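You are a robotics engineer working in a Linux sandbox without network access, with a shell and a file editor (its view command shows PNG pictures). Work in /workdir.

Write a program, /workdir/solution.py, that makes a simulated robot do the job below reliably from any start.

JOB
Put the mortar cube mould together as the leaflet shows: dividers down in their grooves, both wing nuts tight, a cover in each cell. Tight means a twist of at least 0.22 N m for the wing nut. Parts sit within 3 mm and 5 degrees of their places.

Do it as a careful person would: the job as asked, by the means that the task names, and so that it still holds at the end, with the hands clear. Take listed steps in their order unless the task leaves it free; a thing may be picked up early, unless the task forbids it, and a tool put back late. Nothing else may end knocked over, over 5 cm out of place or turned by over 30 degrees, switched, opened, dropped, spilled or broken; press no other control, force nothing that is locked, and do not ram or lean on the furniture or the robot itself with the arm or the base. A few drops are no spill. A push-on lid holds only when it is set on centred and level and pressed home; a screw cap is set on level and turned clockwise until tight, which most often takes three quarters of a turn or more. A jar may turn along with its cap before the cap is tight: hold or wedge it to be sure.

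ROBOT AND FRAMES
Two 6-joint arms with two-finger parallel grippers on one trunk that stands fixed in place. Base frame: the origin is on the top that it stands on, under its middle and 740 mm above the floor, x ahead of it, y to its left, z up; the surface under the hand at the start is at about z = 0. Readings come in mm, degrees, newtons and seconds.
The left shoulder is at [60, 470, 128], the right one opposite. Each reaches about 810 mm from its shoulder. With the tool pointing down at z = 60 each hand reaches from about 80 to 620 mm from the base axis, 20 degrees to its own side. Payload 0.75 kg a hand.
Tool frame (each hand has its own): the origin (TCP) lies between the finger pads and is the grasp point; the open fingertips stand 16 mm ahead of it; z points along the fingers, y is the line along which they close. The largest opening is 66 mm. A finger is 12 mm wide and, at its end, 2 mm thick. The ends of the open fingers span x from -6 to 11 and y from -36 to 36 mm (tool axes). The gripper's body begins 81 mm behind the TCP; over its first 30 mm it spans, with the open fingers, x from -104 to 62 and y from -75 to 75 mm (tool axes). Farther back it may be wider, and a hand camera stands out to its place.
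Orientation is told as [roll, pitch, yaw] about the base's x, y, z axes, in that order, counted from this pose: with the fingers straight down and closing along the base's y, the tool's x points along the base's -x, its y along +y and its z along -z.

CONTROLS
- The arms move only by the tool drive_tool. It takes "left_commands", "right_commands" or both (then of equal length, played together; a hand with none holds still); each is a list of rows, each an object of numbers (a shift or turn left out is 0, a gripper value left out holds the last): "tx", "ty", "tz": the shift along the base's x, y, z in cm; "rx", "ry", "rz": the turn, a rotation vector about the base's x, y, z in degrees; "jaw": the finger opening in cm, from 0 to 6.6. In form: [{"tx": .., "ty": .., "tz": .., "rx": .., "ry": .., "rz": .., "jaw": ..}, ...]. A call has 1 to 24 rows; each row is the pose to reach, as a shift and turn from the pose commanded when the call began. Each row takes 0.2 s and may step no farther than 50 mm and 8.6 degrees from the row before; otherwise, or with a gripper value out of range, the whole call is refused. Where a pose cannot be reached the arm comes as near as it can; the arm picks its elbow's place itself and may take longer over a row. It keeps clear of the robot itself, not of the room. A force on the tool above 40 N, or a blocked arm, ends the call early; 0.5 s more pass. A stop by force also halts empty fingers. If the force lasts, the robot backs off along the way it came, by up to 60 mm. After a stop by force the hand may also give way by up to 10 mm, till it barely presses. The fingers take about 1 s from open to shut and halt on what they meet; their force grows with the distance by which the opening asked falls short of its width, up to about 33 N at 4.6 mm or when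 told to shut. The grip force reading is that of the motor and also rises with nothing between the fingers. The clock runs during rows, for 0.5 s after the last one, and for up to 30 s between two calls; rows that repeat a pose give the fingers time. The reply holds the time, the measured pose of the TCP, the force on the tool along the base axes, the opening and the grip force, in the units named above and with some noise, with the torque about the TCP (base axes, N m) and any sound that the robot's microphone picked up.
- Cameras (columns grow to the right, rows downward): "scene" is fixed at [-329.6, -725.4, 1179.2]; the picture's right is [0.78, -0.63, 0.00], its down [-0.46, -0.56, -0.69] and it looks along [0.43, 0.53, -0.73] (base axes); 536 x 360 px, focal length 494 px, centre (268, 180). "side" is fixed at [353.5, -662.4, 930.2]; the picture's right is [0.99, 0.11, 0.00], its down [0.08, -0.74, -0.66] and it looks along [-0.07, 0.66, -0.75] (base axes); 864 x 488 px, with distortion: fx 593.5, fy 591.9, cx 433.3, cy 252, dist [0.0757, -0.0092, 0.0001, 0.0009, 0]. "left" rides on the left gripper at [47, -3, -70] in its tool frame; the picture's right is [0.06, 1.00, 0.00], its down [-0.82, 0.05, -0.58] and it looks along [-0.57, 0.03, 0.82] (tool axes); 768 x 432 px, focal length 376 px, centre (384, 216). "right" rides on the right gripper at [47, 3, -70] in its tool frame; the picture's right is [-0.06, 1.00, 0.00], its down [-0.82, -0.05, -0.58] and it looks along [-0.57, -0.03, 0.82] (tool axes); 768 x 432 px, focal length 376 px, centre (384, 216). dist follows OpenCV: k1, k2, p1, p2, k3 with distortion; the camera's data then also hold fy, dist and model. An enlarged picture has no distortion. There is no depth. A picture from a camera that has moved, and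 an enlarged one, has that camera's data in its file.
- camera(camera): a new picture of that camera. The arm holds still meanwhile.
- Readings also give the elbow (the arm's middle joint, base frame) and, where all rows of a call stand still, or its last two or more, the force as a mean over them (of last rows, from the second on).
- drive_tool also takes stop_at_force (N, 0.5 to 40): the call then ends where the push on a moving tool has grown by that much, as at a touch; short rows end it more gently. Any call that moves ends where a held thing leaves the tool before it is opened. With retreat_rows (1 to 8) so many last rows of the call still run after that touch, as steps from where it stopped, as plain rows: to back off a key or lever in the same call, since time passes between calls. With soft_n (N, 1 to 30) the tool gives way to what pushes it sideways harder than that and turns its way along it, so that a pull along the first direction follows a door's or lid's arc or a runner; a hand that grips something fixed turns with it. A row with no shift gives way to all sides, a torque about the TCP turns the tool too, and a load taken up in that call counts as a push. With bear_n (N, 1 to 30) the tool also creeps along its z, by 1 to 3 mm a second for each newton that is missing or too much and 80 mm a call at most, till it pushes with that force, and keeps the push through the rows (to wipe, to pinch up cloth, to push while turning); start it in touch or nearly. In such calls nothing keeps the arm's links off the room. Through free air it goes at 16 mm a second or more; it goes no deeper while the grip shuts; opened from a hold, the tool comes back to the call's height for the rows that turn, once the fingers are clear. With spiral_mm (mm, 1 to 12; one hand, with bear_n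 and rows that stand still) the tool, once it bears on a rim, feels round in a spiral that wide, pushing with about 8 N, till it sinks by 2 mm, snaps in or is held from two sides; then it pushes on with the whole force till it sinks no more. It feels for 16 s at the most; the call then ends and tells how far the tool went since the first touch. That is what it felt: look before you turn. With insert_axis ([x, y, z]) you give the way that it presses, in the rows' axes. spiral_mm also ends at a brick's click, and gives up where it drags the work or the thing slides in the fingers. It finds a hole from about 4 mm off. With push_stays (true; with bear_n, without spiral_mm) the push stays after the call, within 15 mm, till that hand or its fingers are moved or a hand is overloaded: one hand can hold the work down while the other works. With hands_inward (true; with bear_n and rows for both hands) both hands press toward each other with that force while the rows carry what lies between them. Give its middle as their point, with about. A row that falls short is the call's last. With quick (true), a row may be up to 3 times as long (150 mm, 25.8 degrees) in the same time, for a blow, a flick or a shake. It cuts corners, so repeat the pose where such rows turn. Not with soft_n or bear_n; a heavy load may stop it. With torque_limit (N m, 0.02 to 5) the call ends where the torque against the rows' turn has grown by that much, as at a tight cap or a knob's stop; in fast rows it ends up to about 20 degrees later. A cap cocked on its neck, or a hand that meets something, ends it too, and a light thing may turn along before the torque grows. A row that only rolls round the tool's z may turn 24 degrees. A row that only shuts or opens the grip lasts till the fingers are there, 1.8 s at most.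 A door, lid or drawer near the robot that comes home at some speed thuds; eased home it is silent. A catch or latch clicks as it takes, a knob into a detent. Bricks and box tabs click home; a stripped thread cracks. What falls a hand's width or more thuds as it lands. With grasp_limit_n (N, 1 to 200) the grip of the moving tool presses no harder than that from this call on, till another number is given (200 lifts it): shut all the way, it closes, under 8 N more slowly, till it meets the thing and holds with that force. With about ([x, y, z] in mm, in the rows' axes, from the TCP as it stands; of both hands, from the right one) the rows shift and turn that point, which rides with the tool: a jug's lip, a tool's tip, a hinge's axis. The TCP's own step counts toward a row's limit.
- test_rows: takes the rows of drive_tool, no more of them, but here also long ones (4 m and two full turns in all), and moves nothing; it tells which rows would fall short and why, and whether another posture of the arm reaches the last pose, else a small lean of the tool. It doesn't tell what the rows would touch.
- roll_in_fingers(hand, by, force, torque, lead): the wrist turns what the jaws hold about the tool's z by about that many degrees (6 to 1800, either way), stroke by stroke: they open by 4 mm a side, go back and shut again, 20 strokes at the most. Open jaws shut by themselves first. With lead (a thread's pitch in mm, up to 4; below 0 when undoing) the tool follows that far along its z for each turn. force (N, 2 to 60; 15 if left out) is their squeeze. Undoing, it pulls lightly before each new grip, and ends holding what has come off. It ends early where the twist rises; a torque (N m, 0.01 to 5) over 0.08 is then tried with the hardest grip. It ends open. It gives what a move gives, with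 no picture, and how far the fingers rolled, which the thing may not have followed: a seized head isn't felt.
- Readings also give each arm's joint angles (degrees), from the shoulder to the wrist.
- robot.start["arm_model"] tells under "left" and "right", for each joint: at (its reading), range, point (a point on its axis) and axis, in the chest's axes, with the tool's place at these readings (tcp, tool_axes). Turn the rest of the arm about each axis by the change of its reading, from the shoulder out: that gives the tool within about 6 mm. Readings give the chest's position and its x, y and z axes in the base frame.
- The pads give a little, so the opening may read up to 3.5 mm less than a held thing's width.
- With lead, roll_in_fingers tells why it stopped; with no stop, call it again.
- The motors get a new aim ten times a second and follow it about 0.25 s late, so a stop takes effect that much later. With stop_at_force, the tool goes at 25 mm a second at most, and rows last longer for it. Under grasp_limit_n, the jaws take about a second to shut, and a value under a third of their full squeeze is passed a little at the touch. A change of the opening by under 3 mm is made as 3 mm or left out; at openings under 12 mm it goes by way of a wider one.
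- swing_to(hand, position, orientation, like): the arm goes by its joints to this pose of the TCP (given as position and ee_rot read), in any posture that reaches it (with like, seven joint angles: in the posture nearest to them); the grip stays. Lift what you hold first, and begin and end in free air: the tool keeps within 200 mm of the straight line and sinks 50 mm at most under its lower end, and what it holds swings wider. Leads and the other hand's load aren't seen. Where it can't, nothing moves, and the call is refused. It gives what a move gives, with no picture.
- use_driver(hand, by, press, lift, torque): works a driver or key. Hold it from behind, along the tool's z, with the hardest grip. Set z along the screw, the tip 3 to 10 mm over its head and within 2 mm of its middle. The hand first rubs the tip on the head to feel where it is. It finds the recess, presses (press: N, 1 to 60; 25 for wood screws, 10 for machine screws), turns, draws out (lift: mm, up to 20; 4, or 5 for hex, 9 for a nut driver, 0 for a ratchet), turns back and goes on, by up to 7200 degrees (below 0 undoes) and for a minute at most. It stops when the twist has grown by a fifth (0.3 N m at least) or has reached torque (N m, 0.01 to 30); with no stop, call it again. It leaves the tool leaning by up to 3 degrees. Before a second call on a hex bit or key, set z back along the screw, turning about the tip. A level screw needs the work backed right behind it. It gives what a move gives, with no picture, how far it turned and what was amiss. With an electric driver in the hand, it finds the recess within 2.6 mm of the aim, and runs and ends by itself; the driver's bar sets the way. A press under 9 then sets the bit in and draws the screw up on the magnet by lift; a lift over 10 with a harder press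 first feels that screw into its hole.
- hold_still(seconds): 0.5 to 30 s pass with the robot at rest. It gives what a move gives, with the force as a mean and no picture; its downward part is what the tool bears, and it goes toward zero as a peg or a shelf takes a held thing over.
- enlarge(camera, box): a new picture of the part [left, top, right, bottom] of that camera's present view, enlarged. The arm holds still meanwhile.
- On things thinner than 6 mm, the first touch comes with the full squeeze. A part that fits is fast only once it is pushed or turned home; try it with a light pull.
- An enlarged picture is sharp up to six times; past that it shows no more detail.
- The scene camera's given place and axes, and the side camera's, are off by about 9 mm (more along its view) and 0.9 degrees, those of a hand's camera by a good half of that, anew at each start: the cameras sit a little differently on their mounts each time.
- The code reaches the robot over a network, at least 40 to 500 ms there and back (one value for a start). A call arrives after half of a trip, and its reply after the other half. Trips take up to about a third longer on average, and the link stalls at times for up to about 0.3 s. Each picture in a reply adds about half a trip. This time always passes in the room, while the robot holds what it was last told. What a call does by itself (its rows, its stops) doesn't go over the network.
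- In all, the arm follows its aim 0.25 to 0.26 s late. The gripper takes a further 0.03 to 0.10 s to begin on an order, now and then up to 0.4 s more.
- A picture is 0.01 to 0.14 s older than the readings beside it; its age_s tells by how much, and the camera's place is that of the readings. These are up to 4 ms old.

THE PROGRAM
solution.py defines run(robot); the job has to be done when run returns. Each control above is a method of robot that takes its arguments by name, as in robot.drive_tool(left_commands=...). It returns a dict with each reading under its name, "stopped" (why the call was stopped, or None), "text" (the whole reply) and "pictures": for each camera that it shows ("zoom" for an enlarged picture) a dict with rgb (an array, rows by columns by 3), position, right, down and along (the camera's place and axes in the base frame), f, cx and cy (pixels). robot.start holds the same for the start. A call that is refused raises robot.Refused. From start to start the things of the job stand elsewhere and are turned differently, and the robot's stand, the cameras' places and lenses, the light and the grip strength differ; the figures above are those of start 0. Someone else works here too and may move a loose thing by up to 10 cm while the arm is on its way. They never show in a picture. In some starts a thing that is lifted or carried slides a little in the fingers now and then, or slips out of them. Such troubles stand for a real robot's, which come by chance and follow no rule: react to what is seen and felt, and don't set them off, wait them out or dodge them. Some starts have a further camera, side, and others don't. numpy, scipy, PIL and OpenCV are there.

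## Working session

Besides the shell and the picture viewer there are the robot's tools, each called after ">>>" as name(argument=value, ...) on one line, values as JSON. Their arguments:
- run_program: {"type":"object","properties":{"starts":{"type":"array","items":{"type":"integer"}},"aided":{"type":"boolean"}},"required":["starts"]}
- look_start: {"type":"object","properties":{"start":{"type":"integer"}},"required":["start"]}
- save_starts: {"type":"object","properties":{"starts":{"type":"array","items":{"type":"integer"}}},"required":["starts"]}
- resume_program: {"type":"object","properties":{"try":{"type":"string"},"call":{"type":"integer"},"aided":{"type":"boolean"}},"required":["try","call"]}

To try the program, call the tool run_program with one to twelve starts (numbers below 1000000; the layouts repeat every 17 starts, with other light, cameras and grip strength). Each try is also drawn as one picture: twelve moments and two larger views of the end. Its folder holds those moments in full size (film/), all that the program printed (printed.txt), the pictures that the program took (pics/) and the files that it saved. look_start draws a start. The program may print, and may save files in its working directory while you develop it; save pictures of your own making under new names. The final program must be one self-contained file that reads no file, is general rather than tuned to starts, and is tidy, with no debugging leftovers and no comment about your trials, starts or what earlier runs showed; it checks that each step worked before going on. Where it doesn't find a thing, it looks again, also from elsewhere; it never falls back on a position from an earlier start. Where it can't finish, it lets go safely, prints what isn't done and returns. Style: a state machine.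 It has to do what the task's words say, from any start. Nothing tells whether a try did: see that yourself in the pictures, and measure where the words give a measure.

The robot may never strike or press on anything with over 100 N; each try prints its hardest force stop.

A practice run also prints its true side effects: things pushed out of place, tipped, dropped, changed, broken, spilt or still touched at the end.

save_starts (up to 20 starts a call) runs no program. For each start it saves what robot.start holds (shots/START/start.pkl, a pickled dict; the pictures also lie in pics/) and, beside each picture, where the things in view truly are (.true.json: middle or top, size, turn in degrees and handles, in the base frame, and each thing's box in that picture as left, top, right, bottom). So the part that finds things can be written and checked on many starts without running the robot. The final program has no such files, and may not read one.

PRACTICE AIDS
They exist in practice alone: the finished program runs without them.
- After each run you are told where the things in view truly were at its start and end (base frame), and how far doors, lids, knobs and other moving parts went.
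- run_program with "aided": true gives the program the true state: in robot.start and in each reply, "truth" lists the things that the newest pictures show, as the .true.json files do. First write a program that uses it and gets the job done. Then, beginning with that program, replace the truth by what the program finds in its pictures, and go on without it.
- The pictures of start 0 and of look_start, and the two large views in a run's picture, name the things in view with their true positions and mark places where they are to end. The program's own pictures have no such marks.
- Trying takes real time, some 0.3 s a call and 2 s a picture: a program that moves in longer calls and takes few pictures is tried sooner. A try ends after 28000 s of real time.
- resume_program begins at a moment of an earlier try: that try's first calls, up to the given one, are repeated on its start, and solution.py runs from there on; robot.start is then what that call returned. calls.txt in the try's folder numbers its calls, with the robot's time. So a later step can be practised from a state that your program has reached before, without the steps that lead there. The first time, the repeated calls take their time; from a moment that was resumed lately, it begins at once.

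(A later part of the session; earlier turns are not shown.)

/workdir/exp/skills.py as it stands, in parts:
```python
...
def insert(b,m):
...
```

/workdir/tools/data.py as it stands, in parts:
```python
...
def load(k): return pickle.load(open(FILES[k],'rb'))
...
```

```bash
cd /workdir && cat exp/hooks.py exp/skills.py exp/e12.py exp/wr.py exp/e16.py; cat tools/t11.py tools/t13.py tools/data.py tools/t8.py tools/sh.py
```

```text
import pickle, time
np.set_printoptions(precision=2,suppress=True,linewidth=200)
KIND={'mould plate':PLATE,'mould wall':WALL,'divider':DIVIDER,'filling collar':COLLAR,'spacer':SPACER,'wing nut':NUT,'cell cover':COVER,'slotted block':RACK}
def draw(fit,view,k=1):
    im=(255*(view.rgb/255.)**0.75).astype(np.uint8); im=cv2.resize(im,None,fx=k,fy=k,interpolation=cv2.INTER_CUBIC)
    for e in fit.edges:
        if e.view is view:
            p=view.project(carry(e.body.T,e.local))[0]
            for (u,v),m in zip(p,e.matches()): cv2.circle(im,(int((u+.5)*k*16-8),int((v+.5)*k*16-8)),14,(0,255,0) if m>.4 else (255,0,0),-1,cv2.LINE_AA,4)
    return im
def true_T(t):
    x,y,z=t['centre']
    if t['name']=='wing nut' and t['tilt']>45: return flat(x,y,t['yaw'],z)@frame(R=turn(X*90))@frame((0,0,-12))
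    return flat(x,y,t['yaw'],t['foot_top_z'][0])
#HOOKS
COUNT=[0]; LOG=[]; CAMS={}
def snap(tag,fit,views=None):
    for v in views or {id(e.view):e.view for e in fit.edges}.values():
        COUNT[0]+=1; cv2.imwrite('%03d_%s.jpg'%(COUNT[0],tag),draw(fit,v)[...,::-1])
def raw(robot,cam,tag,box=None):
    r=robot.enlarge(camera=cam,box=[float(b) for b in box]) if box is not None else robot.camera(camera=cam)
    p=list(r['pictures'].values())[0]; COUNT[0]+=1; cv2.imwrite('%03d_%s.jpg'%(COUNT[0],tag),(255*(p['rgb'][...,::-1]/255.)**.75).astype(np.uint8)); return p
def peek(robot,P,tag,k=6,cam='side'):
    c=CAMS.get(cam) or CAMS.setdefault(cam,robot.camera(camera=cam)['pictures'][cam]); d=np.array(P)-c['position']; z=d@c['along']; h,w=c['rgb'].shape[:2]
    u=np.clip(c['cx']+c['f']*(d@c['right'])/z,w/k/2,w-w/k/2); v=np.clip(c['cy']+c['f']*(d@c['down'])/z,h/k/2,h-h/k/2)
    return raw(robot,cam,tag,[u-w/k/2,v-h/k/2,u+w/k/2,v+h/k/2])
def from_truth(b,robot):
    for t in robot.start['truth']:
        if t['name'] in KIND:
            s=KIND[t['name']]; b.parts.append(Part(s,true_T(t),flatly(.5,.5),LYING if s is NUT and t['tilt']>45 else np.eye(4)))
    D=b.all(DIVIDER)
    if not b.all(RACK) and len(D)==4:
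        c=np.mean([d.T[:3,3] for d in D],0); b.parts.append(Part(RACK,flat(c[0],c[1],yaw_of(D[0].T)),flatly(.5,.5)))
    b.fixtures+=[Body(LEAFLET,flat(540,100,0)),Body(block_shape((150,-1000,0),(560,-322,60)),np.eye(4)),Body(block_shape((-120,max(590,max(carry(p.T,p.shape.points)[:,1].max() for p in b.parts)+15),0),(900,900,900)),np.eye(4))]
def calibrate(b,arms=None):
    plate=b.all(PLATE)[0].T[:3,3]
    for arm in arms or b.arms:
        f=b.find_camera(arm); print(arm.name,'mount',step_between(arm.mount.prior,arm.mount.T),arm.mount.doubt,np.array(f.support()))
        side=np.array([330,380,0.]) if arm.side>0 else np.array([350,-200,0.])
        for point,roll,dist,tilt in ((side,0,330,0),((plate+side)/2,-50,330,0),(plate,0,300,0),(plate,70,280,20),(side,140,280,0),(plate,-70,260,20),(side,-130,260,0)):
            T=b.gaze(arm,point,roll,dist,tilt)
            if arm.room(arm.joints(T))<0: print('skip'); continue
            b.travel(arm,T); t=time.time(); before=arm.T; f=b.look(arm,rounds=4)
            print(arm.name,'miss',step_between(T,before),'fix',step_between(before,arm.T),np.array(f.support()),'%.1fs'%(time.time()-t))
        b.park(arm)
SHAPES={s.name:s for s in KIND.values()}
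def state(b):
    return dict(arms=[(a.calibration.errors,a.calibration.spread,a.calibration.sightings,a.mount.T,a.aim,a.jaw) for a in b.arms],over=b.overhead.T,
      parts=[(p.shape.name,p.T,p.rest,p.fitted) for p in b.parts])
def restore(b,s):
    for a,(e,sp,si,m,aim,jaw) in zip(b.arms,s['arms']):
        a.calibration.errors,a.calibration.spread,a.calibration.sightings=e,sp,si; a.mount.T=m; a.aim=aim; a.jaw=jaw; a.hand.T=a.T
    b.overhead.T=s['over']
    for n,T,rest,fitted in s['parts']:
        b.parts.append(Part(SHAPES[n],T,flatly(.5,.5),rest)); b.parts[-1].fitted=fitted
    pl=b.all(PLATE)[0]
    for p in b.parts:
        if p.fitted: p.put(p.T,(.3,.3),pl.pose)
def keep(view):
    LOG.append(dict(pic=dict(rgb=view.rgb,f=view.f,cx=view.centre[0]+.5,cy=view.centre[1]+.5),T=view.T,bodies=[(x.shape.name,x.T) for x in view.bodies],screens=[(x.shape.name,x.T) for x in view.screens]))
def half_turns(x,y,z,step): return [flat(x,y,a,z) for a in range(0,360,step)]
def seats(plate):
    on=plate.pose
    return [Seat(WALL,[flat(0,s*PIN_Y,90-90*s,PLATE_TOP)],PIN_TOP-PLATE_TOP,on) for s in (1,-1)]+[Seat(DIVIDER,half_turns(x,0,PLATE_TOP,180),50,on) for x in GROOVES]+[Seat(COLLAR,half_turns(0,0,WALL_TOP,180),STUD_TOP-WALL_TOP,on)]+[Seat(SPACER,half_turns(s*STUD_X,0,LUG_TOP,15),STUD_TOP-LUG_TOP,on) for s in (1,-1)]+[Seat(NUT,half_turns(s*STUD_X,0,STUD_TOP-1,15),2,on) for s in (1,-1)]+[Seat(COVER,half_turns(x,0,WALL_TOP-PLUG,90),20+PLUG,on) for x in CELLS]
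def fit_scene(b):
    P=b.all(PLATE)[0].T[:3,3]; f=Fit([b.scene_view(P,2.5),b.scene_view(P,5)],[b.overhead],rounds=4); print('scene',step_between(b.overhead.prior,b.overhead.T),np.array(f.support()))
def pick(b,arm,part,grip):
    for other in b.arms:
        if other is not arm: b.park(other)
    b.travel(arm,part.T@grip.T@frame(-Z*APPROACH),grip.opening)
    part.loosen((1.5,1.5)); was=part.T; f=b.look(arm,[part]); snap('pre',f); print(' look',step_between(was,part.T),np.array(f.support(link=part.pose)))
    T=part.T@grip.T
    arm.slide(T@frame(-Z*12),100); arm.settle(T@frame(-Z*12),1.2,2); arm.slide(T,50); arm.settle(T,1.5,2); print(' at',*arm.miss(T))
    arm.grip(0); arm.wait(); print(' gap',arm.gap,'miss',*arm.miss(T))
    arm.held=part; part.put(arm.T@inv(grip.T),(2,3),arm.hand)
    arm.slide(shifted(arm.T,Z*25),60); print(' F',arm.force)
    was=part.pose.T; f=b.look(arm,[part]); snap('held',f); print(' held',step_between(was,part.pose.T),part.pose.doubt,np.array(f.support(link=part.pose)),'gap',arm.gap)
def hover(b,arm,part,T,tag='hover'):
    part.loosen((.7,1.)); was=part.pose.T; h=arm.T
    b.overhead.expect(b.overhead.T,(.5,.03))
    sv=b.scene_view(part.T[:3,3],4 if part.shape.radius>80 else 6)
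    f=b.look(arm,[part],[sv]); snap(tag,f); print(' ',tag,step_between(was,part.pose.T),part.pose.doubt,'hand',step_between(h,arm.T),np.array(f.support(link=part.pose)),np.array(f.support(view=sv)),'off',step_between(T,part.T))
def insert(b,m):
    arm,part,seat,grip=m.arm,m.part,m.seat,m.grip; early=grip.early
    hand=lambda z:shifted(m.place,Z*z)@inv(inv(arm.T)@part.T)
    off=lambda:step_between(m.place,part.T)
    b.travel(arm,hand(seat.depth+10)); hover(b,arm,part,m.place)
    for k in range(4 if seat.on else 0):
        arm.slide(hand(seat.depth+5),30); arm.settle(hand(seat.depth+5),.7,2)
        if k==0: hover(b,arm,part,m.place)
        arm.slide(hand(seat.depth+1),20,relax=False); print('  entry',off())
        arm.slide(hand(seat.depth-8),15,relax=False,free=False); print('  in',off(),arm.force)
        if off()[2]<seat.depth-4: break
    arm.slide(hand(early-3),30,relax=False,free=False); print('  down',off(),arm.force)
    hover(b,arm,part,m.place,'down')
    arm.grip(grip.opening); arm.held=None
    if seat.on: part.put(m.place,(1,1),seat.on)
    else: T=settled(m.place); part.put(T,flatly(3,5),rest=UPRIGHT if T[2,2]>.7 else LYING)
    arm.slide(arm.T@frame(-Z*45),60); f=b.look(arm,[part]); snap('after',f); print('  after',off(),np.array(f.support(link=part.pose))); part.fitted=bool(seat.on)
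def plan(b,seat):
    for relay in (False,True):
        ms=[m for p in b.all(seat.shape) if not p.fitted and (m:=Planner(b,p).best(seat,relay))]
        m=min(ms,key=lambda m:m.cost) if ms else None
        if m and m.cost<8: break
    h=m.hands(); print(seat.shape.name,'%s%.0f/%.0f%s(%.1f)'%(m.arm.name[0],angle(h[0][1][:3,2],-Z),angle(h[1][1][:3,2],-Z),'e'*(m.grip.cost>0),m.cost),m.seat is seat,m.arm.reaches(h[0]),m.arm.reaches(h[1]))
    return m
def do(b,seat):
    while True:
        m=plan(b,seat); pick(b,m.arm,m.part,m.grip); insert(b,m)
        if m.seat is seat: return
def logging(b):
    old=b.look
    def look(arm,*a,**k):
        f=old(arm,*a,**k)
        for v in {id(e.view):e.view for e in f.edges}.values(): keep(v)
        return f
    b.look=look
def tru(b,tag,P,pic=False):
    r=b.robot.camera(camera='side'); print('   TRUTH',tag,[(t['name'][:3],t['centre'][2],t['yaw']) for t in r['truth'] if t['name'] in('wing nut','spacer','filling collar','mould plate')])
    if pic: peek(b.robot,P+Z*10,tag)
def wrench(arm,nut,axis,roll,lift=0):
    R=np.c_[np.cross(unit(np.cross(axis,X)),axis),unit(np.cross(axis,X)),axis]
    q=arm.joints(frame(nut.T[:3,3]+Z*(17+lift)-8*axis,R)); q[5]=roll; return q
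def free_roll(arm,nut,axis,near):
    rolls=np.arange(near-90,near+90,2.); q=np.tile(wrench(arm,nut,axis,0),(len(rolls),1)); q[:,5]=rolls
    return rolls[np.argmin(np.abs(arm.pose_at(q)[:,:3,1]@nut.T[:3,0]))]
def twist(arm): return arm.torque@arm.T[:3,2]
E6=np.eye(6)[5]
def firm(b):
    for p in b.parts:
        if p.fitted and p.shape is not NUT:
            T=p.pose.T; z={WALL:14,DIVIDER:14,COLLAR:64,SPACER:70}[p.shape]; p.pose.expect(flat(T[0,3],T[1,3],yaw_of(T),z),flatly(.2,.2))
def engage(b,arm,nut,axis):
    plate=b.all(PLATE)[0]
    b.travel(arm,arm.pose_at(wrench(arm,nut,axis,free_roll(arm,nut,axis,-70)+15,28)),29)
    f=b.look(arm,[nut]); snap('look',f); start=free_roll(arm,nut,axis,-70)
    print('nut',nut.pose.T[:3,3],'%.0f'%yaw_of(nut.T),np.array(f.support(link=nut.pose)),'start',start)
    T=arm.pose_at(wrench(arm,nut,axis,start+15,20)); arm.slide(T,60); arm.settle(T,1.2,2)
    T=arm.pose_at(wrench(arm,nut,axis,start+15)); arm.slide(T,60); return start
def leave(b,arm,nut,axis,start):
    turned=max(arm.q[5]-start-55,0); z=nut.T[2,3]; plate=b.all(PLATE)[0]
    arm.send([arm.aim-E6*20]); arm.slide(arm.pose_at(wrench(arm,nut,axis,arm.q[5],28)),100)
    nut.put(plate.T@flat(np.sign(nut.pose.T[0,3])*STUD_X,0,yaw_of(inv(plate.T)@nut.T)-turned,z-turned/360*PITCH),(.1,.1,.3,0,0,15),plate.pose)
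def stroke(b,arm,nut,axis,by=180):
    start=engage(b,arm,nut,axis); q=arm.q.copy(); end=min(start+55+by,165); n=int((end-q[5])/8)+1
    ok=arm.send([arm.aim+E6*a for a in np.linspace(0,end-q[5],n+1)[1:]],torque_limit=.3); print('  rolled',ok,arm.stopped,'%.2f'%twist(arm))
    leave(b,arm,nut,axis,start); return ok
def run(robot):
    b=Bench(robot); aims=[a.aim for a in b.arms]; restore(b,pickle.load(open('/workdir/runs/019_start2/state.pkl','rb'))); logging(b); firm(b)
    b.arms[0].aim=aims[0]; b.arms[0].jaw=29
    b.fixtures+=[Body(LEAFLET,flat(540,100,0)),Body(block_shape((150,-1000,0),(560,-322,60)),np.eye(4))]
    plate=b.all(PLATE)[0]; A=[p for p in b.all(NUT) if p.fitted][0]; axis=-Z
    A.put(plate.T@flat(STUD_X,0,73-88,90.7),(.1,.1,.3,0,0,3),plate.pose); tru(b,'',None)
    S=seats(plate); seat=S[10]
    m=plan(b,seat); arm,nut=m.arm,m.part; pick(b,arm,nut,m.grip); P=m.place[:3,3]
    hand=lambda z,a=0:m.place@flat(0,0,a,z+1)@inv(inv(arm.T)@nut.T)
    off=lambda:step_between(m.place@frame(Z),nut.T)
    b.travel(arm,hand(12)); hover(b,arm,nut,m.place); arm.slide(hand(4),20); arm.settle(hand(4),.7,2); hover(b,arm,nut,m.place)
    arm.slide(hand(-4),15,relax=False,free=False); print(off(),arm.force,arm.torque); tru(b,'on',P)
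    arm.slide(hand(off()[2]),15,free=False); arm.grip(m.grip.opening); arm.held=None; nut.put(nut.T,(1.5,3),seat.on); tru(b,'open',P,True)
    arm.slide(arm.T@frame(-Z*45),60); f=b.look(arm,[nut]); snap('after',f); print(off(),f.support(link=nut.pose)); tru(b,'left',P,True); nut.fitted=True
    pickle.dump(state(b),open('state0.pkl','wb'))
    nut.put(plate.T@flat(-STUD_X,0,yaw_of(inv(plate.T)@nut.T),nut.T[2,3]),(.1,.1,.3,0,0,3),plate.pose)
    for k in range(9):
        if not stroke(b,arm,nut,axis): break
        tru(b,'',P)
    pickle.dump(state(b),open('state.pkl','wb')); pickle.dump(LOG,open('log.pkl','wb'))
def tru(b,tag,P,pic=False):
    r=b.robot.camera(camera='side'); print('   TRUTH',tag,[(t['name'][:3],t['centre'][2],t['yaw']) for t in r['truth'] if t['name'] in('wing nut','spacer','filling collar','mould plate')])
    if pic: peek(b.robot,P+Z*10,tag)
def wrench(arm,nut,axis,roll,lift=0):
    R=np.c_[np.cross(unit(np.cross(axis,X)),axis),unit(np.cross(axis,X)),axis]
    q=arm.joints(frame(nut.T[:3,3]+Z*(17+lift)-8*axis,R)); q[5]=roll; return q
def free_roll(arm,nut,axis,near):
    rolls=np.arange(near-90,near+90,2.); q=np.tile(wrench(arm,nut,axis,0),(len(rolls),1)); q[:,5]=rolls
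    return rolls[np.argmin(np.abs(arm.pose_at(q)[:,:3,1]@nut.T[:3,0]))]
def twist(arm): return arm.torque@arm.T[:3,2]
E6=np.eye(6)[5]
def firm(b):
    for p in b.parts:
        if p.fitted and p.shape is not NUT:
            T=p.pose.T; z={WALL:14,DIVIDER:14,COLLAR:64,SPACER:70}[p.shape]; p.pose.expect(flat(T[0,3],T[1,3],yaw_of(T),z),flatly(.2,.2))
def engage(b,arm,nut,axis):
    plate=b.all(PLATE)[0]
    b.travel(arm,arm.pose_at(wrench(arm,nut,axis,free_roll(arm,nut,axis,-70)+15,28)),29)
    f=b.look(arm,[nut]); snap('look',f); start=free_roll(arm,nut,axis,-70)
    print('nut',nut.pose.T[:3,3],'%.0f'%yaw_of(nut.T),np.array(f.support(link=nut.pose)),'start',start)
    T=arm.pose_at(wrench(arm,nut,axis,start+15,20)); arm.slide(T,60); arm.settle(T,1.2,2)
    T=arm.pose_at(wrench(arm,nut,axis,start+15)); arm.slide(T,60); return start
def leave(b,arm,nut,axis,start):
    turned=max(arm.q[5]-start-55,0); z=nut.T[2,3]; plate=b.all(PLATE)[0]
    arm.send([arm.aim-E6*20]); arm.slide(arm.pose_at(wrench(arm,nut,axis,arm.q[5],28)),100)
    nut.put(plate.T@flat(np.sign(nut.pose.T[0,3])*STUD_X,0,yaw_of(inv(plate.T)@nut.T)-turned,z-turned/360*PITCH),(.1,.1,.3,0,0,15),plate.pose)
def stroke(b,arm,nut,axis,by=180):
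    start=engage(b,arm,nut,axis); q=arm.q.copy(); end=min(start+55+by,165); n=int((end-q[5])/8)+1
    ok=arm.send([arm.aim+E6*a for a in np.linspace(0,end-q[5],n+1)[1:]],torque_limit=.3); print('  rolled',ok,arm.stopped,'%.2f'%twist(arm))
    leave(b,arm,nut,axis,start); return ok
def setup(robot,f):
    b=Bench(robot); restore(b,pickle.load(open(f,'rb'))); logging(b); firm(b)
    b.fixtures+=[Body(LEAFLET,flat(540,100,0)),Body(block_shape((150,-1000,0),(560,-322,60)),np.eye(4))]
    plate=b.all(PLATE)[0]; A,B=sorted(b.all(NUT),key=lambda p:-p.pose.T[0,3])
    for nut in (A,B): nut.put(plate.T@flat(np.sign(nut.pose.T[0,3])*STUD_X,0,yaw_of(inv(plate.T)@nut.T),nut.T[2,3]),(.1,.1,.3,0,0,3),plate.pose)
    return b,A,B
def mosaic(robot,scene):
    h,w=scene['rgb'].shape[:2]
    return [robot.enlarge(camera='scene',box=[i*w/3,j*h/3,(i+1)*w/3,(j+1)*h/3])['pictures']['zoom'] for j in range(3) for i in range(3)]
def run(robot):
    import sys; sys.stdout=open("out.txt","w")
    b=Bench(robot); D=dict(truth=list(robot.start['truth']))
    b.park(b.arms[1]); r=robot.camera(camera='scene')
    for t in r['truth']:
        if not any(u['centre']==t['centre'] for u in D['truth']): D['truth'].append(t)
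    robot.start['truth']=D['truth']; from_truth(b,robot)
    D['scene']=r['pictures']['scene']; D['tiles']=mosaic(robot,D['scene']); D['screens']=[(x.shape.name,x.T) for x in b.screens()]; D['reply']={k:v for k,v in r.items() if k!='pictures'}
    logging(b)
    try:
        calibrate(b)
        for y in (420,200,0,-200):
            for x in (200,420) if y in (420,0) else (420,200):
                arm=b.arms[y<100]
                if y==0 and x==200: b.park(b.arms[0])
                for tilt in (-20,0,20,35):
                    T=b.gaze(arm,np.array([x,y,0.]),0,330,tilt)
                    if arm.room(arm.joints(T))>3 and min(b.terrain().hand_room(T,66))>=24: break
                else: print('none',x,y); continue
                b.travel(arm,T); f=b.look(arm); print(x,y,tilt,np.array(f.support()))
    finally:
        D['log']=LOG; pickle.dump(D,open('data.pkl','wb'))
from data import *
ALL={s.name:s for s in (*KIND.values(),LEAFLET,STAND,PALM,LIMB)}
I=np.eye(4)
PAT={'leaflet':Pattern([(LEAFLET,I)],360),'plate':Pattern([(PLATE,I)],180),'collar':Pattern([(COLLAR,I)],180),'cover':Pattern([(COVER,I)],90),
 'rack':Pattern([(RACK,I)]+[(DIVIDER,flat(x,0,0,6)) for x in RACK_SLOTS],180),'wall':Pattern([(WALL,I)],360),'wing nut':Pattern([(NUT,LYING)],360),'spacer':Pattern([(SPACER,I)],0)}
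def scene(D):
    pic=stitched(D); cam=Pose(camera_frame(pic),(11,.7)); v=View(pic,cam); v.screens=[Body(ALL[n],T) for n,T in D['screens'] if n in ALL and n!='leaflet']
    return v
if __name__=='__main__':
  for k in map(int,sys.argv[1:]):
    D=load(k); v=scene(D); B=[Body(ALL[n],T) for n,T in D['log'][-1]['bodies']]
    v.bodies=B; Fit([v],[v.chain[0]],4,spacing=8); v.bodies=[]
    t=time.time(); s=Search(v,(30,-340),(680,620))
    for name,p in PAT.items():
        g=s.guesses(p,6,np.arange(-10,10.1,1) if name=='leaflet' else None); out=''
        for score,T in g:
            d=min([norm((b.T@inv(LYING) if b.shape is NUT else b.T)[:2,3]-T[:2,3]) for b in B if b.shape.name==name]+[999]); out+=' %.2f(%s)'%(score,'%.0f'%d if name!='leaflet' else '%.0f %.0f %.0f'%(*T[:2,3],yaw_of(T)))
        print(k,name,out,'%.1fs'%(time.time()-t)); t=time.time()
        if name=='leaflet': s.cover(Body(LEAFLET,g[0][1]))
from t11 import *
R=[]
for k in map(int,sys.argv[1:]):
    D=load(k); B=[Body(ALL[n],T) for n,T in D['log'][-1]['bodies']]
    v=scene(D); v.bodies=B; Fit([v],[v.chain[0]],4,spacing=8); v.bodies=[]
    s=Search(v,(30,-340),(680,620)); lf=max(s.finds(PAT['leaflet'],2),key=lambda f:f[0]); print(k,'leaflet',lf[1][:2,3],yaw_of(lf[1]),lf[2:]); leaf=Body(LEAFLET,lf[1]); views=[v]
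    for l in D['log'][1::3]:
        v=View(l['pic'],l['T']); v.screens=[Body(FINGERS[a],l['screens'][i][1]) for i,a in enumerate((-1,1))]+[Body(STAND,I)]; views.append(v)
    for j,v in enumerate(views):
        for name,p in PAT.items():
            if name=='leaflet': continue
            v.bodies=[b for b in B if b.shape.name!=name and not(name=='rack' and b.shape is DIVIDER)]+[leaf] if j else [leaf]
            s=Search(v,(30,-340),(680,620))
            for ev,T,score,sup,ln in s.finds(p,6):
                best=(999,999)
                for b in B:
                    if b.shape.name==name:
                        W=b.T@inv(LYING) if b.shape is NUT else b.T; best=min(best,(norm(W[:2,3]-T[:2,3]),abs(wrap(yaw_of(W)-yaw_of(T),b.shape.period*(2 if b.shape is NUT else 1))) if b.shape.period else 0))
                R.append((k,j,name,score,sup,ln,*best,*T[:2,3]))
pickle.dump(R,open('/tmp/R%s.pkl'%sys.argv[1],'wb'))
from dev import *
FILES=sorted(glob.glob('/workdir/runs/02[67]_start*/data.pkl'))
def load(k): return pickle.load(open(FILES[k],'rb'))
def stitched(D):
    t=D['tiles']; rgb=np.vstack([np.hstack([x['rgb'] for x in t[j:j+3]]) for j in (0,3,6)])
    return {**t[0],'rgb':rgb}
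from dev import *
def half_turns(x,y,z,step): return [flat(x,y,a,z) for a in range(0,360,step)]
def seats(plate):
    on=plate.pose
    return [Seat(WALL,[flat(0,s*PIN_Y,90-90*s,PLATE_TOP)],PIN_TOP-PLATE_TOP,on) for s in (1,-1)]+[Seat(DIVIDER,half_turns(x,0,PLATE_TOP,180),50,on) for x in GROOVES]+[Seat(COLLAR,half_turns(0,0,WALL_TOP,180),STUD_TOP-WALL_TOP,on)]+[Seat(SPACER,half_turns(s*STUD_X,0,LUG_TOP,15),STUD_TOP-LUG_TOP,on) for s in (1,-1)]+[Seat(NUT,half_turns(s*STUD_X,0,STUD_TOP-1,15),2,on) for s in (1,-1)]+[Seat(COVER,half_turns(x,0,WALL_TOP-PLUG,90),20+PLUG,on) for x in CELLS]
if __name__=='__main__':
  for i in map(int,sys.argv[1:]) if sys.argv[1:] else range(17):
    r=Rb(i); b=Bench(r); from_truth(b,r); out=''; t=time.time(); last=None
    for seat in seats(b.all(PLATE)[0]):
        out+=' |'+seat.shape.name[:3] if seat.shape is not last else ','; last=seat.shape
        for k in range(4):
            for relay in (False,True):
                ms=[m for p in b.all(seat.shape) if not p.fitted and (m:=Planner(b,p).best(seat,relay))]
                m=min(ms,key=lambda m:m.cost) if ms else None
                if m and m.cost<8: break
            if not m: out+=' --'; break
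            h=m.hands(); out+=' %s%.0f/%.0f%s(%.1f)'%(m.arm.name[0],angle(h[0][1][:3,2],-Z),angle(h[1][1][:3,2],-Z),'e'*(m.grip.cost>0),m.cost)
            m.part.put(m.place if m.seat is seat else settled(m.place),(1,1),m.seat.on)
            if m.seat is seat: m.part.fitted=True; break
            out+='>'
    print(i,out,'%.0fs'%(time.time()-t),flush=True)
import sys,glob,cv2,numpy as np
from common import sheet
run=sys.argv[1]; cols=int(sys.argv[2]); W=int(sys.argv[3]); ims=[]
for n in sys.argv[4:]:
    f=sorted(glob.glob('/workdir/runs/%s*/%03d_*.jpg'%(run,int(n))))[0]; im=cv2.imread(f); im=cv2.resize(im,(W,int(W*im.shape[0]/im.shape[1])),interpolation=cv2.INTER_AREA)
    cv2.putText(im,f.split('/')[-1][:-4],(4,16),0,.55,(0,255,255),1); ims.append(im)
cv2.imwrite('/workdir/view/a.png',sheet(ims,cols))
```

View /workdir/start0/pics/000_side.png

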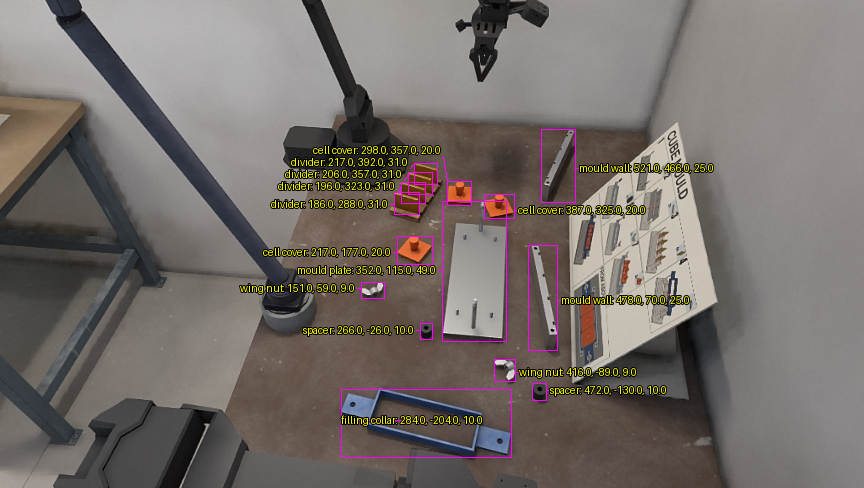

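```bash
cd /workdir && cat tools/dev.py tools/common.py; ls runs | tail -20; cat runs/027_start*/out.txt | head -60; ls /workdir -a; which git
```

```text
import sys,time; sys.path.insert(0,'/workdir/tools')
from common import *
for f in sorted(glob.glob('/workdir/src/*.py')): exec(compile(open(f).read(),f,'exec'))
exec(open('/workdir/exp/hooks.py').read())
class Rb:
    def __init__(s,i): s.start=start(i); s.start['truth']=truth(i)
    def hold_still(s,**k): return s.start
    def camera(s,**k): return s.start
import pickle, json, glob, os, numpy as np, cv2
def start(i): return pickle.load(open(f'/workdir/shots/{i}/start.pkl','rb'))
def truth(i):
    T=[]
    for f in sorted(glob.glob(f'/workdir/shots/{i}/pics/*.true.json')):
        for t in json.load(open(f))['things']:
            if not any(t['name']==u['name'] and t['centre']==u['centre'] for u in T): T.append(t)
    return T
def save(name,rgb): cv2.imwrite('/workdir/view/'+name, cv2.cvtColor(np.ascontiguousarray(rgb),cv2.COLOR_RGB2BGR))
def sheet(ims,cols):
    h=max(i.shape[0] for i in ims); w=max(i.shape[1] for i in ims)
    rows=(len(ims)+cols-1)//cols
    S=np.zeros((rows*h,cols*w,3),np.uint8)
    for k,i in enumerate(ims): S[k//cols*h:k//cols*h+i.shape[0],k%cols*w:k%cols*w+i.shape[1]]=i
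    return S
018_start2
019_start2
020_start2
021_start2
022_start2
023_start2
024_start2
025_start2
026_start34
026_start35
027_start36
027_start38
027_start39
027_start41
027_start42
027_start44
027_start45
027_start48
027_start49
027_start50
left mount [-0.61  1.17 -2.74  0.17 -0.22  0.37] [0.24 0.23 0.14 0.16 0.14 0.07] [  0.97 525.37]
skip
left miss [ 0.28  0.47 -0.52  0.2  -0.   -0.03] fix [-6.42 -1.34 -1.8  -2.57 -3.07  2.71] [   0.83 6539.47] 1.6s
left miss [ 0.67  0.44  1.23 -0.26  0.2  -0.15] fix [-4.03 -2.19  3.38 -0.11 -0.22 -0.03] [   0.88 3997.62] 2.3s
left miss [-0.04 -1.47 -0.7   0.13 -0.22  0.18] fix [ 1.06  1.82  0.57 -0.08 -0.06  0.17] [   0.9  4160.68] 0.9s
left miss [ 0.07  0.62  1.16 -0.02  0.18 -0.19] fix [-0.88 -0.77  0.23 -0.22  0.05 -0.07] [   0.79 2585.49] 2.5s
left miss [ 0.59  1.2  -1.6  -0.13  0.21  0.23] fix [-0.08 -0.41 -0.18  0.01 -0.09 -0.01] [   0.88 2824.8 ] 1.0s
left miss [-1.85 -0.38  1.32  0.14 -0.08 -0.  ] fix [-0.14  0.23  0.09  0.16  0.13  0.06] [   0.73 3224.04] 1.4s
right mount [ 0.12  3.34  0.48  0.38 -0.65 -0.29] [0.21 0.21 0.13 0.15 0.13 0.06] [  0.97 534.89]
right miss [-0.94  0.15  1.    0.1   0.3   0.05] fix [-3.38 -3.58  0.19  3.33 -0.64  2.08] [   0.88 3618.77] 0.9s
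right miss [ 0.96 -0.61 -1.28 -0.26  0.07 -0.08] fix [ 1.51 -1.3  -0.17 -0.1  -0.2  -0.11] [   0.88 3558.58] 0.9s
right miss [-0.17 -0.94 -0.54  0.36 -0.31 -0.25] fix [-0.25  0.55  0.91  0.04 -0.02  0.11] [   0.8  4134.41] 0.9s
right miss [-1.51  0.56 -0.1  -0.02  0.24 -0.05] fix [ 0.75 -0.85 -0.64 -0.31 -0.   -0.02] [   0.79 4172.37] 2.0s
right miss [ 0.49  0.68 -0.05 -0.12  0.17  0.14] fix [ 0.36 -0.45  0.1   0.06 -0.01 -0.04] [   0.92 2657.15] 0.7s
right miss [ 1.13 -0.92  0.77  0.09 -0.07 -0.17] fix [ 0.12  0.58 -0.47  0.12 -0.06  0.03] [   0.87 2753.98] 1.5s
right miss [ 0.66  0.86 -0.36 -0.01 -0.01  0.22] fix [-0.03  0.63  0.32  0.02 -0.03 -0.07] [   0.93 1987.57] 1.2s
none 200 420
420 420 -20 [   0.73 3001.74]
420 200 0 [   0.84 3359.01]
200 200 -20 [   0.8  3194.03]
none 200 0
420 0 0 [   0.81 4465.31]
420 -200 -20 [   0.85 3046.7 ]
200 -200 -20 [   0.79 2142.08]
left mount [ 3.43 -1.34 -1.23  0.54  0.42  0.17] [0.23 0.23 0.14 0.16 0.14 0.06] [  0.98 555.18]
skip
left miss [ 0.34  0.81  0.96  0.1   0.3  -0.  ] fix [ 0.97  0.69 -0.87  0.61  1.4  -1.18] [   0.84 4040.68] 1.2s
left miss [ 0.7  -0.2   0.85 -0.34  0.19 -0.01] fix [ 0.29  1.45 -0.71 -0.08 -0.01 -0.02] [   0.87 4007.79] 0.9s
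left miss [-0.22 -0.41 -0.44  0.04 -0.27  0.  ] fix [ 0.35  0.59  0.46 -0.1  -0.29  0.02] [   0.88 3606.48] 1.0s
left miss [-0.46 -0.38 -0.73 -0.07  0.03  0.29] fix [ 0.11 -1.21  0.96  0.07 -0.29  0.07] [   0.85 2344.67] 1.3s
left miss [-1.58 -0.89 -0.14  0.15 -0.01  0.02] fix [-0.05  0.02  0.26 -0.18 -0.03 -0.01] [   0.83 2998.82] 2.0s
left miss [ 1.38  0.54  0.28 -0.03  0.02 -0.37] fix [ 0.19  0.43 -0.37  0.21 -0.04  0.07] [   0.79 2981.64] 1.2s
right mount [ 0.91  4.27 -0.69  0.15 -0.    0.21] [0.21 0.22 0.14 0.15 0.13 0.06] [  0.98 512.85]
right miss [-0.58  0.39  2.13  0.1   0.2  -0.05] fix [-0.21  0.13 -0.4  -0.69  0.11  0.74] [   0.86 3723.38] 0.8s
right miss [-1.01 -2.23 -2.54 -0.03  0.05 -0.2 ] fix [ 1.35  0.24  2.65  0.3  -0.55 -0.02] [   0.85 3684.07] 1.4s
right miss [-0.57  1.59 -1.62  0.13 -0.31  0.19] fix [-1.15 -0.09 -2.05  0.07  0.02 -0.06] [   0.8  4552.18] 1.1s
right miss [ 0.63  2.32  3.51 -0.55  0.18 -0.13] fix [-0.48  0.27  0.13  0.23 -0.06  0.07] [   0.79 4074.44] 1.8s
right miss [ 1.58  0.11  1.63  0.16 -0.11 -0.01] fix [ 0.03  0.66 -0.35  0.06  0.11  0.02] [   0.89 2499.01] 0.8s
right miss [-2.36  3.   -5.32  0.15  0.02  0.04] fix [-0.25  0.35  0.31  0.08 -0.14 -0.  ] [   0.87 2430.08] 1.6s
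right miss [ 1.49 -1.3   5.57  0.28  0.21 -0.18] fix [-0.01  0.36  0.12  0.05  0.16 -0.05] [   0.95 1600.08] 1.0s
none 200 420
420 420 -20 [   0.72 2986.86]
420 200 -20 [   0.83 2947.74]
200 200 -20 [   0.82 3172.66]
none 200 0
420 0 0 [   0.85 4340.03]
420 -200 -20 [   0.84 2779.67]
200 -200 -20 [   0.82 2006.59]
left mount [-2.43 -0.39 -0.84  0.61  0.28  0.62] [0.24 0.22 0.14 0.16 0.15 0.06] [  0.99 500.91]
skip
left miss [-1.34  0.39  0.32  0.1   0.1  -0.1 ] fix [ 3.35  2.12 -0.29  0.02  3.29 -0.46] [   0.8 5111.2] 1.1s
left miss [ 2.26  2.06  1.37 -0.02  0.13  0.14] fix [ 0.46  2.42 -0.74  0.06 -0.24  0.  ] [   0.88 3714.96] 1.3s
left miss [ 0.88 -1.64 -0.61 -0.22 -0.02 -0.04] fix [-0.21  0.4  -0.02 -0.16  0.01 -0.07] [   0.9 3443.2] 1.0s
left miss [-0.57  1.79 -0.28  0.06 -0.07  0.07] fix [ 0.78 -0.81  0.56  0.04 -0.18  0.05] [   0.78 3420.42] 0.8s
left miss [ 2.    1.82 -0.47  0.24  0.18 -0.  ] fix [-0.47 -0.08  0.19  0.02 -0.12 -0.06] [   0.85 4076.7 ] 0.9s
left miss [-1.8   0.3   1.44  0.01  0.07 -0.05] fix [ 0.55  0.02  0.24  0.02 -0.26  0.13] [   0.74 3995.75] 0.9s
right mount [-4.22  1.59 -3.35  0.02 -0.31  0.19] [0.25 0.24 0.15 0.17 0.15 0.07] [  0.91 552.49]
right miss [ 0.25 -0.13  1.57  0.    0.2  -0.05] fix [-6.58 -8.32 -2.17  6.12 -1.08 -0.86] [   0.85 2903.63] 1.0s
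right miss [-0.07 -0.8  -2.06 -0.23 -0.01 -0.1 ] fix [ 0.42 -0.53  0.23  0.06 -0.54  0.14] [   0.84 3379.09] 0.9s
right miss [-0.89 -0.05 -0.08  0.21 -0.13 -0.07] fix [-0.38  0.74  0.18  0.07  0.08  0.1 ] [   0.76 4363.87] 1.1s
.
..
exp
mk.sh
pics
runs
shots
solution.py
src
start0
tools
viewwhich: no git in (/usr/local/sbin:/usr/local/bin:/usr/sbin:/usr/bin:/sbin:/bin)
```

```bash
cd /workdir && mkdir -p backup && cp -r src backup/src_0204 && cat exp/e14.py exp/e15.py; tail -n 40 runs/025_start2/printed.txt | cut -c1-220; grep -h -i "fall short\|fell short" -r runs/*/printed.txt | cut -c1-400 | sort | uniq | head -12; head -c 1500 runs/025_start2/calls.txt
```

```text
def creep(b,arm,nut,limit,most=200):
    start=engage(b,arm,nut,-Z); q=arm.q.copy(); out=''
    arm.send([arm.aim+E6*a for a in (8,16,24,30)])
    while arm.q[5]<min(start+55+most,165):
        arm.send([arm.aim+E6*4]); r=b.robot.hold_still(seconds=.5); arm.read(r); out+=' %.0f/%.1f:%.2f'%(arm.q[5]-start-55,arm.aim[5]-arm.q[5],twist(arm))
        if 'sound' in r['text'] or 'crack' in r['text']: print(r['text'])
        if twist(arm)<-limit: break
    print(out,arm.force); tru(b,'',None)
    leave(b,arm,nut,-Z,start)
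def run(robot):
    b,A,B=setup(robot,'/workdir/runs/023_start2/state.pkl'); L,R=b.arms
    creep(b,R,B,.45); b.park(R)
    creep(b,L,A,.45); creep(b,L,A,.45); b.park(L)
    creep(b,R,B,.45)
    pickle.dump(state(b),open('state.pkl','wb')); pickle.dump(LOG,open('log.pkl','wb'))
def creep(b,arm,nut,limit,most=200):
    start=engage(b,arm,nut,-Z); q=arm.q.copy(); out=''
    arm.send([arm.aim+E6*a for a in (8,16,24,30)])
    while arm.q[5]<min(start+55+most,165):
        r=b.robot.drive_tool(**arm.rows([arm.aim+E6*4])); arm.aim=arm.aim+E6*4; t=r['text']; r=b.robot.hold_still(seconds=.5); arm.read(r); t+=r['text']; out+=' %.0f/%.1f:%.2f'%(arm.q[5]-start-55,arm.aim[5]-arm.q[5],twist(arm))
        if 'sound' in t or 'crack' in t or 'microphone' in t: print(t); break
        if twist(arm)<-limit: break
    print(out,arm.force,arm.gap); tru(b,'',None); print(r['text'])
    leave(b,arm,nut,-Z,start)
def run(robot):
    b,A,B=setup(robot,'/workdir/runs/024_start2/state.pkl'); L,R=b.arms
    creep(b,R,B,1.2)
nut [-125.94    0.05   90.43] 112 [  0.91 234.43] start -62.0
 -6/0.0:-0.00 -3/0.6:-0.11 1/1.5:-0.38 4/2.4:-0.56 7/2.5:-0.66 11/3.0:-0.70 15/3.3:-0.79 18/3.5:-0.93 22/3.8:-0.94 26/3.8:-0.98 30/4.2:-1.07 33/4.6:-1.18 37/4.7:-1.33 [8.  6.8 3.6] 32.2
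   TRUTH  [('mou', 49.0, 88.0), ('fil', 74.0, 88.0), ('spa', 80.0, 148.0), ('spa', 80.0, -92.0), ('win', 102.0, 78.0), ('win', 102.0, 177.0)]
time_s: 1587.7
left_position: [361.8, 442.7, 287.9]
left_ee_rot: [-0.3, -0.3, -5.1]
left_force: [1.3, -0.9, -0.5]
left_mean force: [0.21, -0.3, 0.13]
left_torque: [0.01, 0.03, 0.0]
left_finger_gap: 29.0
left_gripper_force: 0.1
left_joint angles: [5.0, -9.9, 0.0, 89.6, 0.3, 100.1, -0.1]
left_elbow: [67.1, 469.0, 433.9]
right_position: [341.7, -86.9, 119.3]
right_ee_rot: [2.6, 1.3, 21.6]
right_force: [8.0, 6.8, 3.6]
right_mean force: [7.37, 6.27, 3.34]
right_torque: [-0.62, 0.22, 1.32]
right_finger_gap: 32.2
right_gripper_force: 9.2
right_joint angles: [52.5, 24.9, 0.0, 76.0, 2.9, 79.0, 30.3]
right_elbow: [170.0, -326.9, 374.9]
chest position: [-0.1, 0.1, 128.1]
chest axes: [[1.0, 0.0, 0.0], [0.0, 1.0, 0.0], [0.0, 0.0, 1.0]]
(0, 100) left hand would fall short: row 12, 13, 14, 15, 16, 17, 18, 19, 20, 21, 22, 23, 24 (row 12: the arm would meet the robot's body; short by 10.0 mm and 0.0 degrees; no clear posture reaches the last pose from here) 0.2s
(0, 15) left hand would fall short: row 12, 13, 14, 15, 16, 17, 18, 19, 20, 21, 22, 23, 24 (row 12: the arm would meet the robot's body; short by 10.0 mm and 0.0 degrees; no clear posture reaches the last pose from here) 0.2s
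(0, 200) left hand would fall short: row 12, 13, 14, 15, 16, 17, 18, 19, 20, 21, 22, 23, 24 (row 12: the arm would meet the robot's body; short by 10.0 mm and 0.0 degrees; no clear posture reaches the last pose from here) 0.2s
(100, 100) left hand would fall short: row 14, 15, 16, 17, 18, 19, 20, 21, 22, 23, 24 (row 14: the arm would meet the robot's body; short by 7.0 mm and 0.0 degrees; no clear posture reaches the last pose from here) 0.2s
(100, 15) left hand would fall short: row 14, 15, 16, 17, 18, 19, 20, 21, 22, 23, 24 (row 14: the arm would meet the robot's body; short by 6.0 mm and 0.0 degrees; no clear posture reaches the last pose from here) 0.2s
(100, 200) left hand would fall short: row 14, 15, 16, 17, 18, 19, 20, 21, 22, 23, 24 (row 14: the arm would meet the robot's body; short by 6.0 mm and 0.0 degrees; no clear posture reaches the last pose from here) 0.1s
(120, 42, 0) [-82.02  24.62  97.88   0.    57.5    7.98] {'stopped': None, 'text': "left hand would fall short: row 4 (row 4: the arm would meet the robot's body; short by 50.0 mm and 9.0 degrees; no clear posture reaches the last pose from here; it does with the tool turned by [0.0, 15.0, 0.0] degrees about the base axes)", 'left hand would fall short': "row 4 (row 4: the arm would meet the robot
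(120, 42, 180) [ -82.02   24.62   97.88    0.     57.5  -154.02] {'stopped': None, 'text': "left hand would fall short: row 4 (row 4: the arm would meet the robot's body; short by 49.0 mm and 7.0 degrees; no clear posture reaches the last pose from here; it does with the tool turned by [-7.0, 13.0, 0.0] degrees about the base axes)", 'left hand would fall short': "row 4 (row 4: the arm would meet 
(200, 100) left hand would fall short: row 16, 17, 18, 19, 20, 21, 22, 23, 24 (row 16: the arm would meet the robot's body; short by 4.0 mm and 0.0 degrees; no clear posture reaches the last pose from here; it does with the tool turned by [-15.0, 26.0, 0.0] degrees about the base axes) 0.1s
(200, 15) left hand would fall short: row 16, 17, 18, 19, 20, 21, 22, 23, 24 (row 16: the arm would meet the robot's body; short by 4.0 mm and 0.0 degrees; no clear posture reaches the last pose from here; it does with the tool turned by [-15.0, 26.0, 0.0] degrees about the base axes) 0.1s
(200, 200) left hand would fall short: row 16, 17, 18, 19, 20, 21, 22, 23, 24 (row 16: the arm would meet the robot's body; short by 4.0 mm and 0.0 degrees; no clear posture reaches the last pose from here; it does with the tool turned by [-15.0, 26.0, 0.0] degrees about the base axes) 0.1s
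(300, 100) left hand would fall short: row 19, 20, 21, 22, 23, 24 (row 19: the arm would meet the robot's body; short by 10.0 mm and 0.0 degrees; no clear posture reaches the last pose from here; it does with the tool turned by [-15.0, 26.0, 0.0] degrees about the base axes) 0.1s
1 1.1 s hold_still
2 1.4 s camera
3 2.7 s hold_still
4 2.9 s camera
5 3.2 s camera
6 7.7 s drive_tool
7 8.9 s drive_tool
8 9.2 s camera
9 10.6 s drive_tool
10 10.8 s camera
11 12.7 s drive_tool
12 12.9 s camera
13 17.6 s drive_tool
14 17.8 s camera
15 22.2 s drive_tool
16 22.4 s camera
17 27.0 s drive_tool
18 27.2 s camera
19 33.1 s drive_tool
20 35.0 s drive_tool
21 35.2 s camera
22 41.1 s drive_tool
23 45.2 s drive_tool
24 45.4 s camera
25 49.6 s drive_tool
26 49.9 s camera
27 55.8 s drive_tool
28 56.7 s drive_tool
29 58.0 s drive_tool
30 58.2 s camera
31 59.6 s drive_tool
32 59.8 s camera
33 61.4 s drive_tool
34 61.6 s camera
35 67.3 s drive_tool
36 69.0 s drive_tool
37 69.2 s camera
38 73.3 s drive_tool
39 73.5 s camera
40 77.5 s drive_tool
41 77.7 s camera
42 83.0 s drive_tool
43 83.2 s camera
44 87.3 s drive_tool
45 87.5 s camera
46 93.3 s drive_tool
47 96.8 s drive_tool
48 97.0 s camera
49 102.5 s drive_tool
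50 102.7 s camera
51 108.5 s drive_tool
52 110.4 s drive_tool
53 110.6 s enlarge
54 110.9 s enlarge
55 111.5 s test_rows
56 111.7 s test_rows
57 116.0 s drive_tool
58 116.2 s camera
59 118.7 s drive_tool
60 120.5 s drive_tool
61 122.2 s drive_tool
62 123.7 s drive_tool
63 124.8 s drive_tool
64 126.0 s hold_still
65 128.5 s drive_tool
66 128.8 s camera
67 134.5 s drive_tool
68 139.2 s drive_tool
69 139.4 s enlarge
70 139.8 s camera
71 141.8 s drive_tool
72 143.3 s drive_tool
73 144.8 s drive_tool
74 145.0 s enlarge
75 145.3 s camera
76 146.7 s drive_tool
77 149.0 s 
```

```bash
cd /workdir && for r in runs/02[67]*; do echo $r $(tail -1 $r/calls.txt | cut -c1-60) $(stat -c %y $r/printed.txt | cut -c12-19); done; ls runs/027_start50; python - <<'E'
import sys; sys.path.insert(0,'tools')
from common import *
import json
f=sorted(glob.glob('/workdir/shots/3/pics/*.true.json'))[0]
d=json.load(open(f)); print(d.keys())
for t in d['things']: print(t['name'],t['centre'],t.get('size'),t.get('yaw'))
E
```

```text
runs/026_start34 74 134.1 s camera 01:52:40
runs/026_start35 75 135.9 s camera 01:52:41
runs/027_start36 76 148.2 s camera 01:53:11
runs/027_start38 76 163.2 s camera 01:53:03
runs/027_start39 76 139.0 s camera 01:53:20
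runs/027_start41 76 139.1 s camera 01:53:11
runs/027_start42 63 114.1 s camera 01:53:12
runs/027_start44 68 120.0 s camera 01:53:19
runs/027_start45 73 133.0 s camera 01:53:03
runs/027_start48 70 143.1 s camera 01:53:12
runs/027_start49 77 154.6 s camera 01:53:02
runs/027_start50 70 129.0 s camera 01:53:03
calls.txt
data.pkl
film
film.png
out.txt
pics
printed.txt
solution.py
dict_keys(['time_s', 'things'])
mould plate [321.0, 56.0, 49.0] [290.0, 110.0, 97.0] -87.0
mould wall [447.0, 219.0, 25.0] [216.0, 14.0, 50.0] 100.0
mould wall [465.0, -202.0, 25.0] [216.0, 14.0, 50.0] 105.0
divider [291.0, 356.0, 31.0] [6.0, 57.0, 50.0] -79.0
divider [298.0, 321.0, 31.0] [6.0, 57.0, 50.0] -79.0
divider [305.0, 286.0, 31.0] [6.0, 57.0, 50.0] -79.0
divider [311.0, 250.0, 31.0] [6.0, 57.0, 50.0] -79.0
filling collar [239.0, -283.0, 10.0] [282.0, 67.0, 20.0] 12.0
spacer [116.0, -14.0, 10.0] [22.0, 22.0, 20.0] -102.0
spacer [448.0, 9.0, 10.0] [22.0, 22.0, 20.0] 2.0
cell cover [113.0, 163.0, 20.0] [54.0, 54.0, 40.0] 116.0
cell cover [430.0, 436.0, 20.0] [54.0, 54.0, 40.0] -6.0
cell cover [574.0, 367.0, 20.0] [54.0, 54.0, 40.0] 48.0
wing nut [466.0, 61.0, 9.0] [44.0, 18.0, 24.0] 47.0
wing nut [451.0, -51.0, 9.0] [44.0, 18.0, 24.0] -85.0
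pier brick [438.0, -409.0, 17.0] [78.0, 46.0, 34.0] 93.0
```

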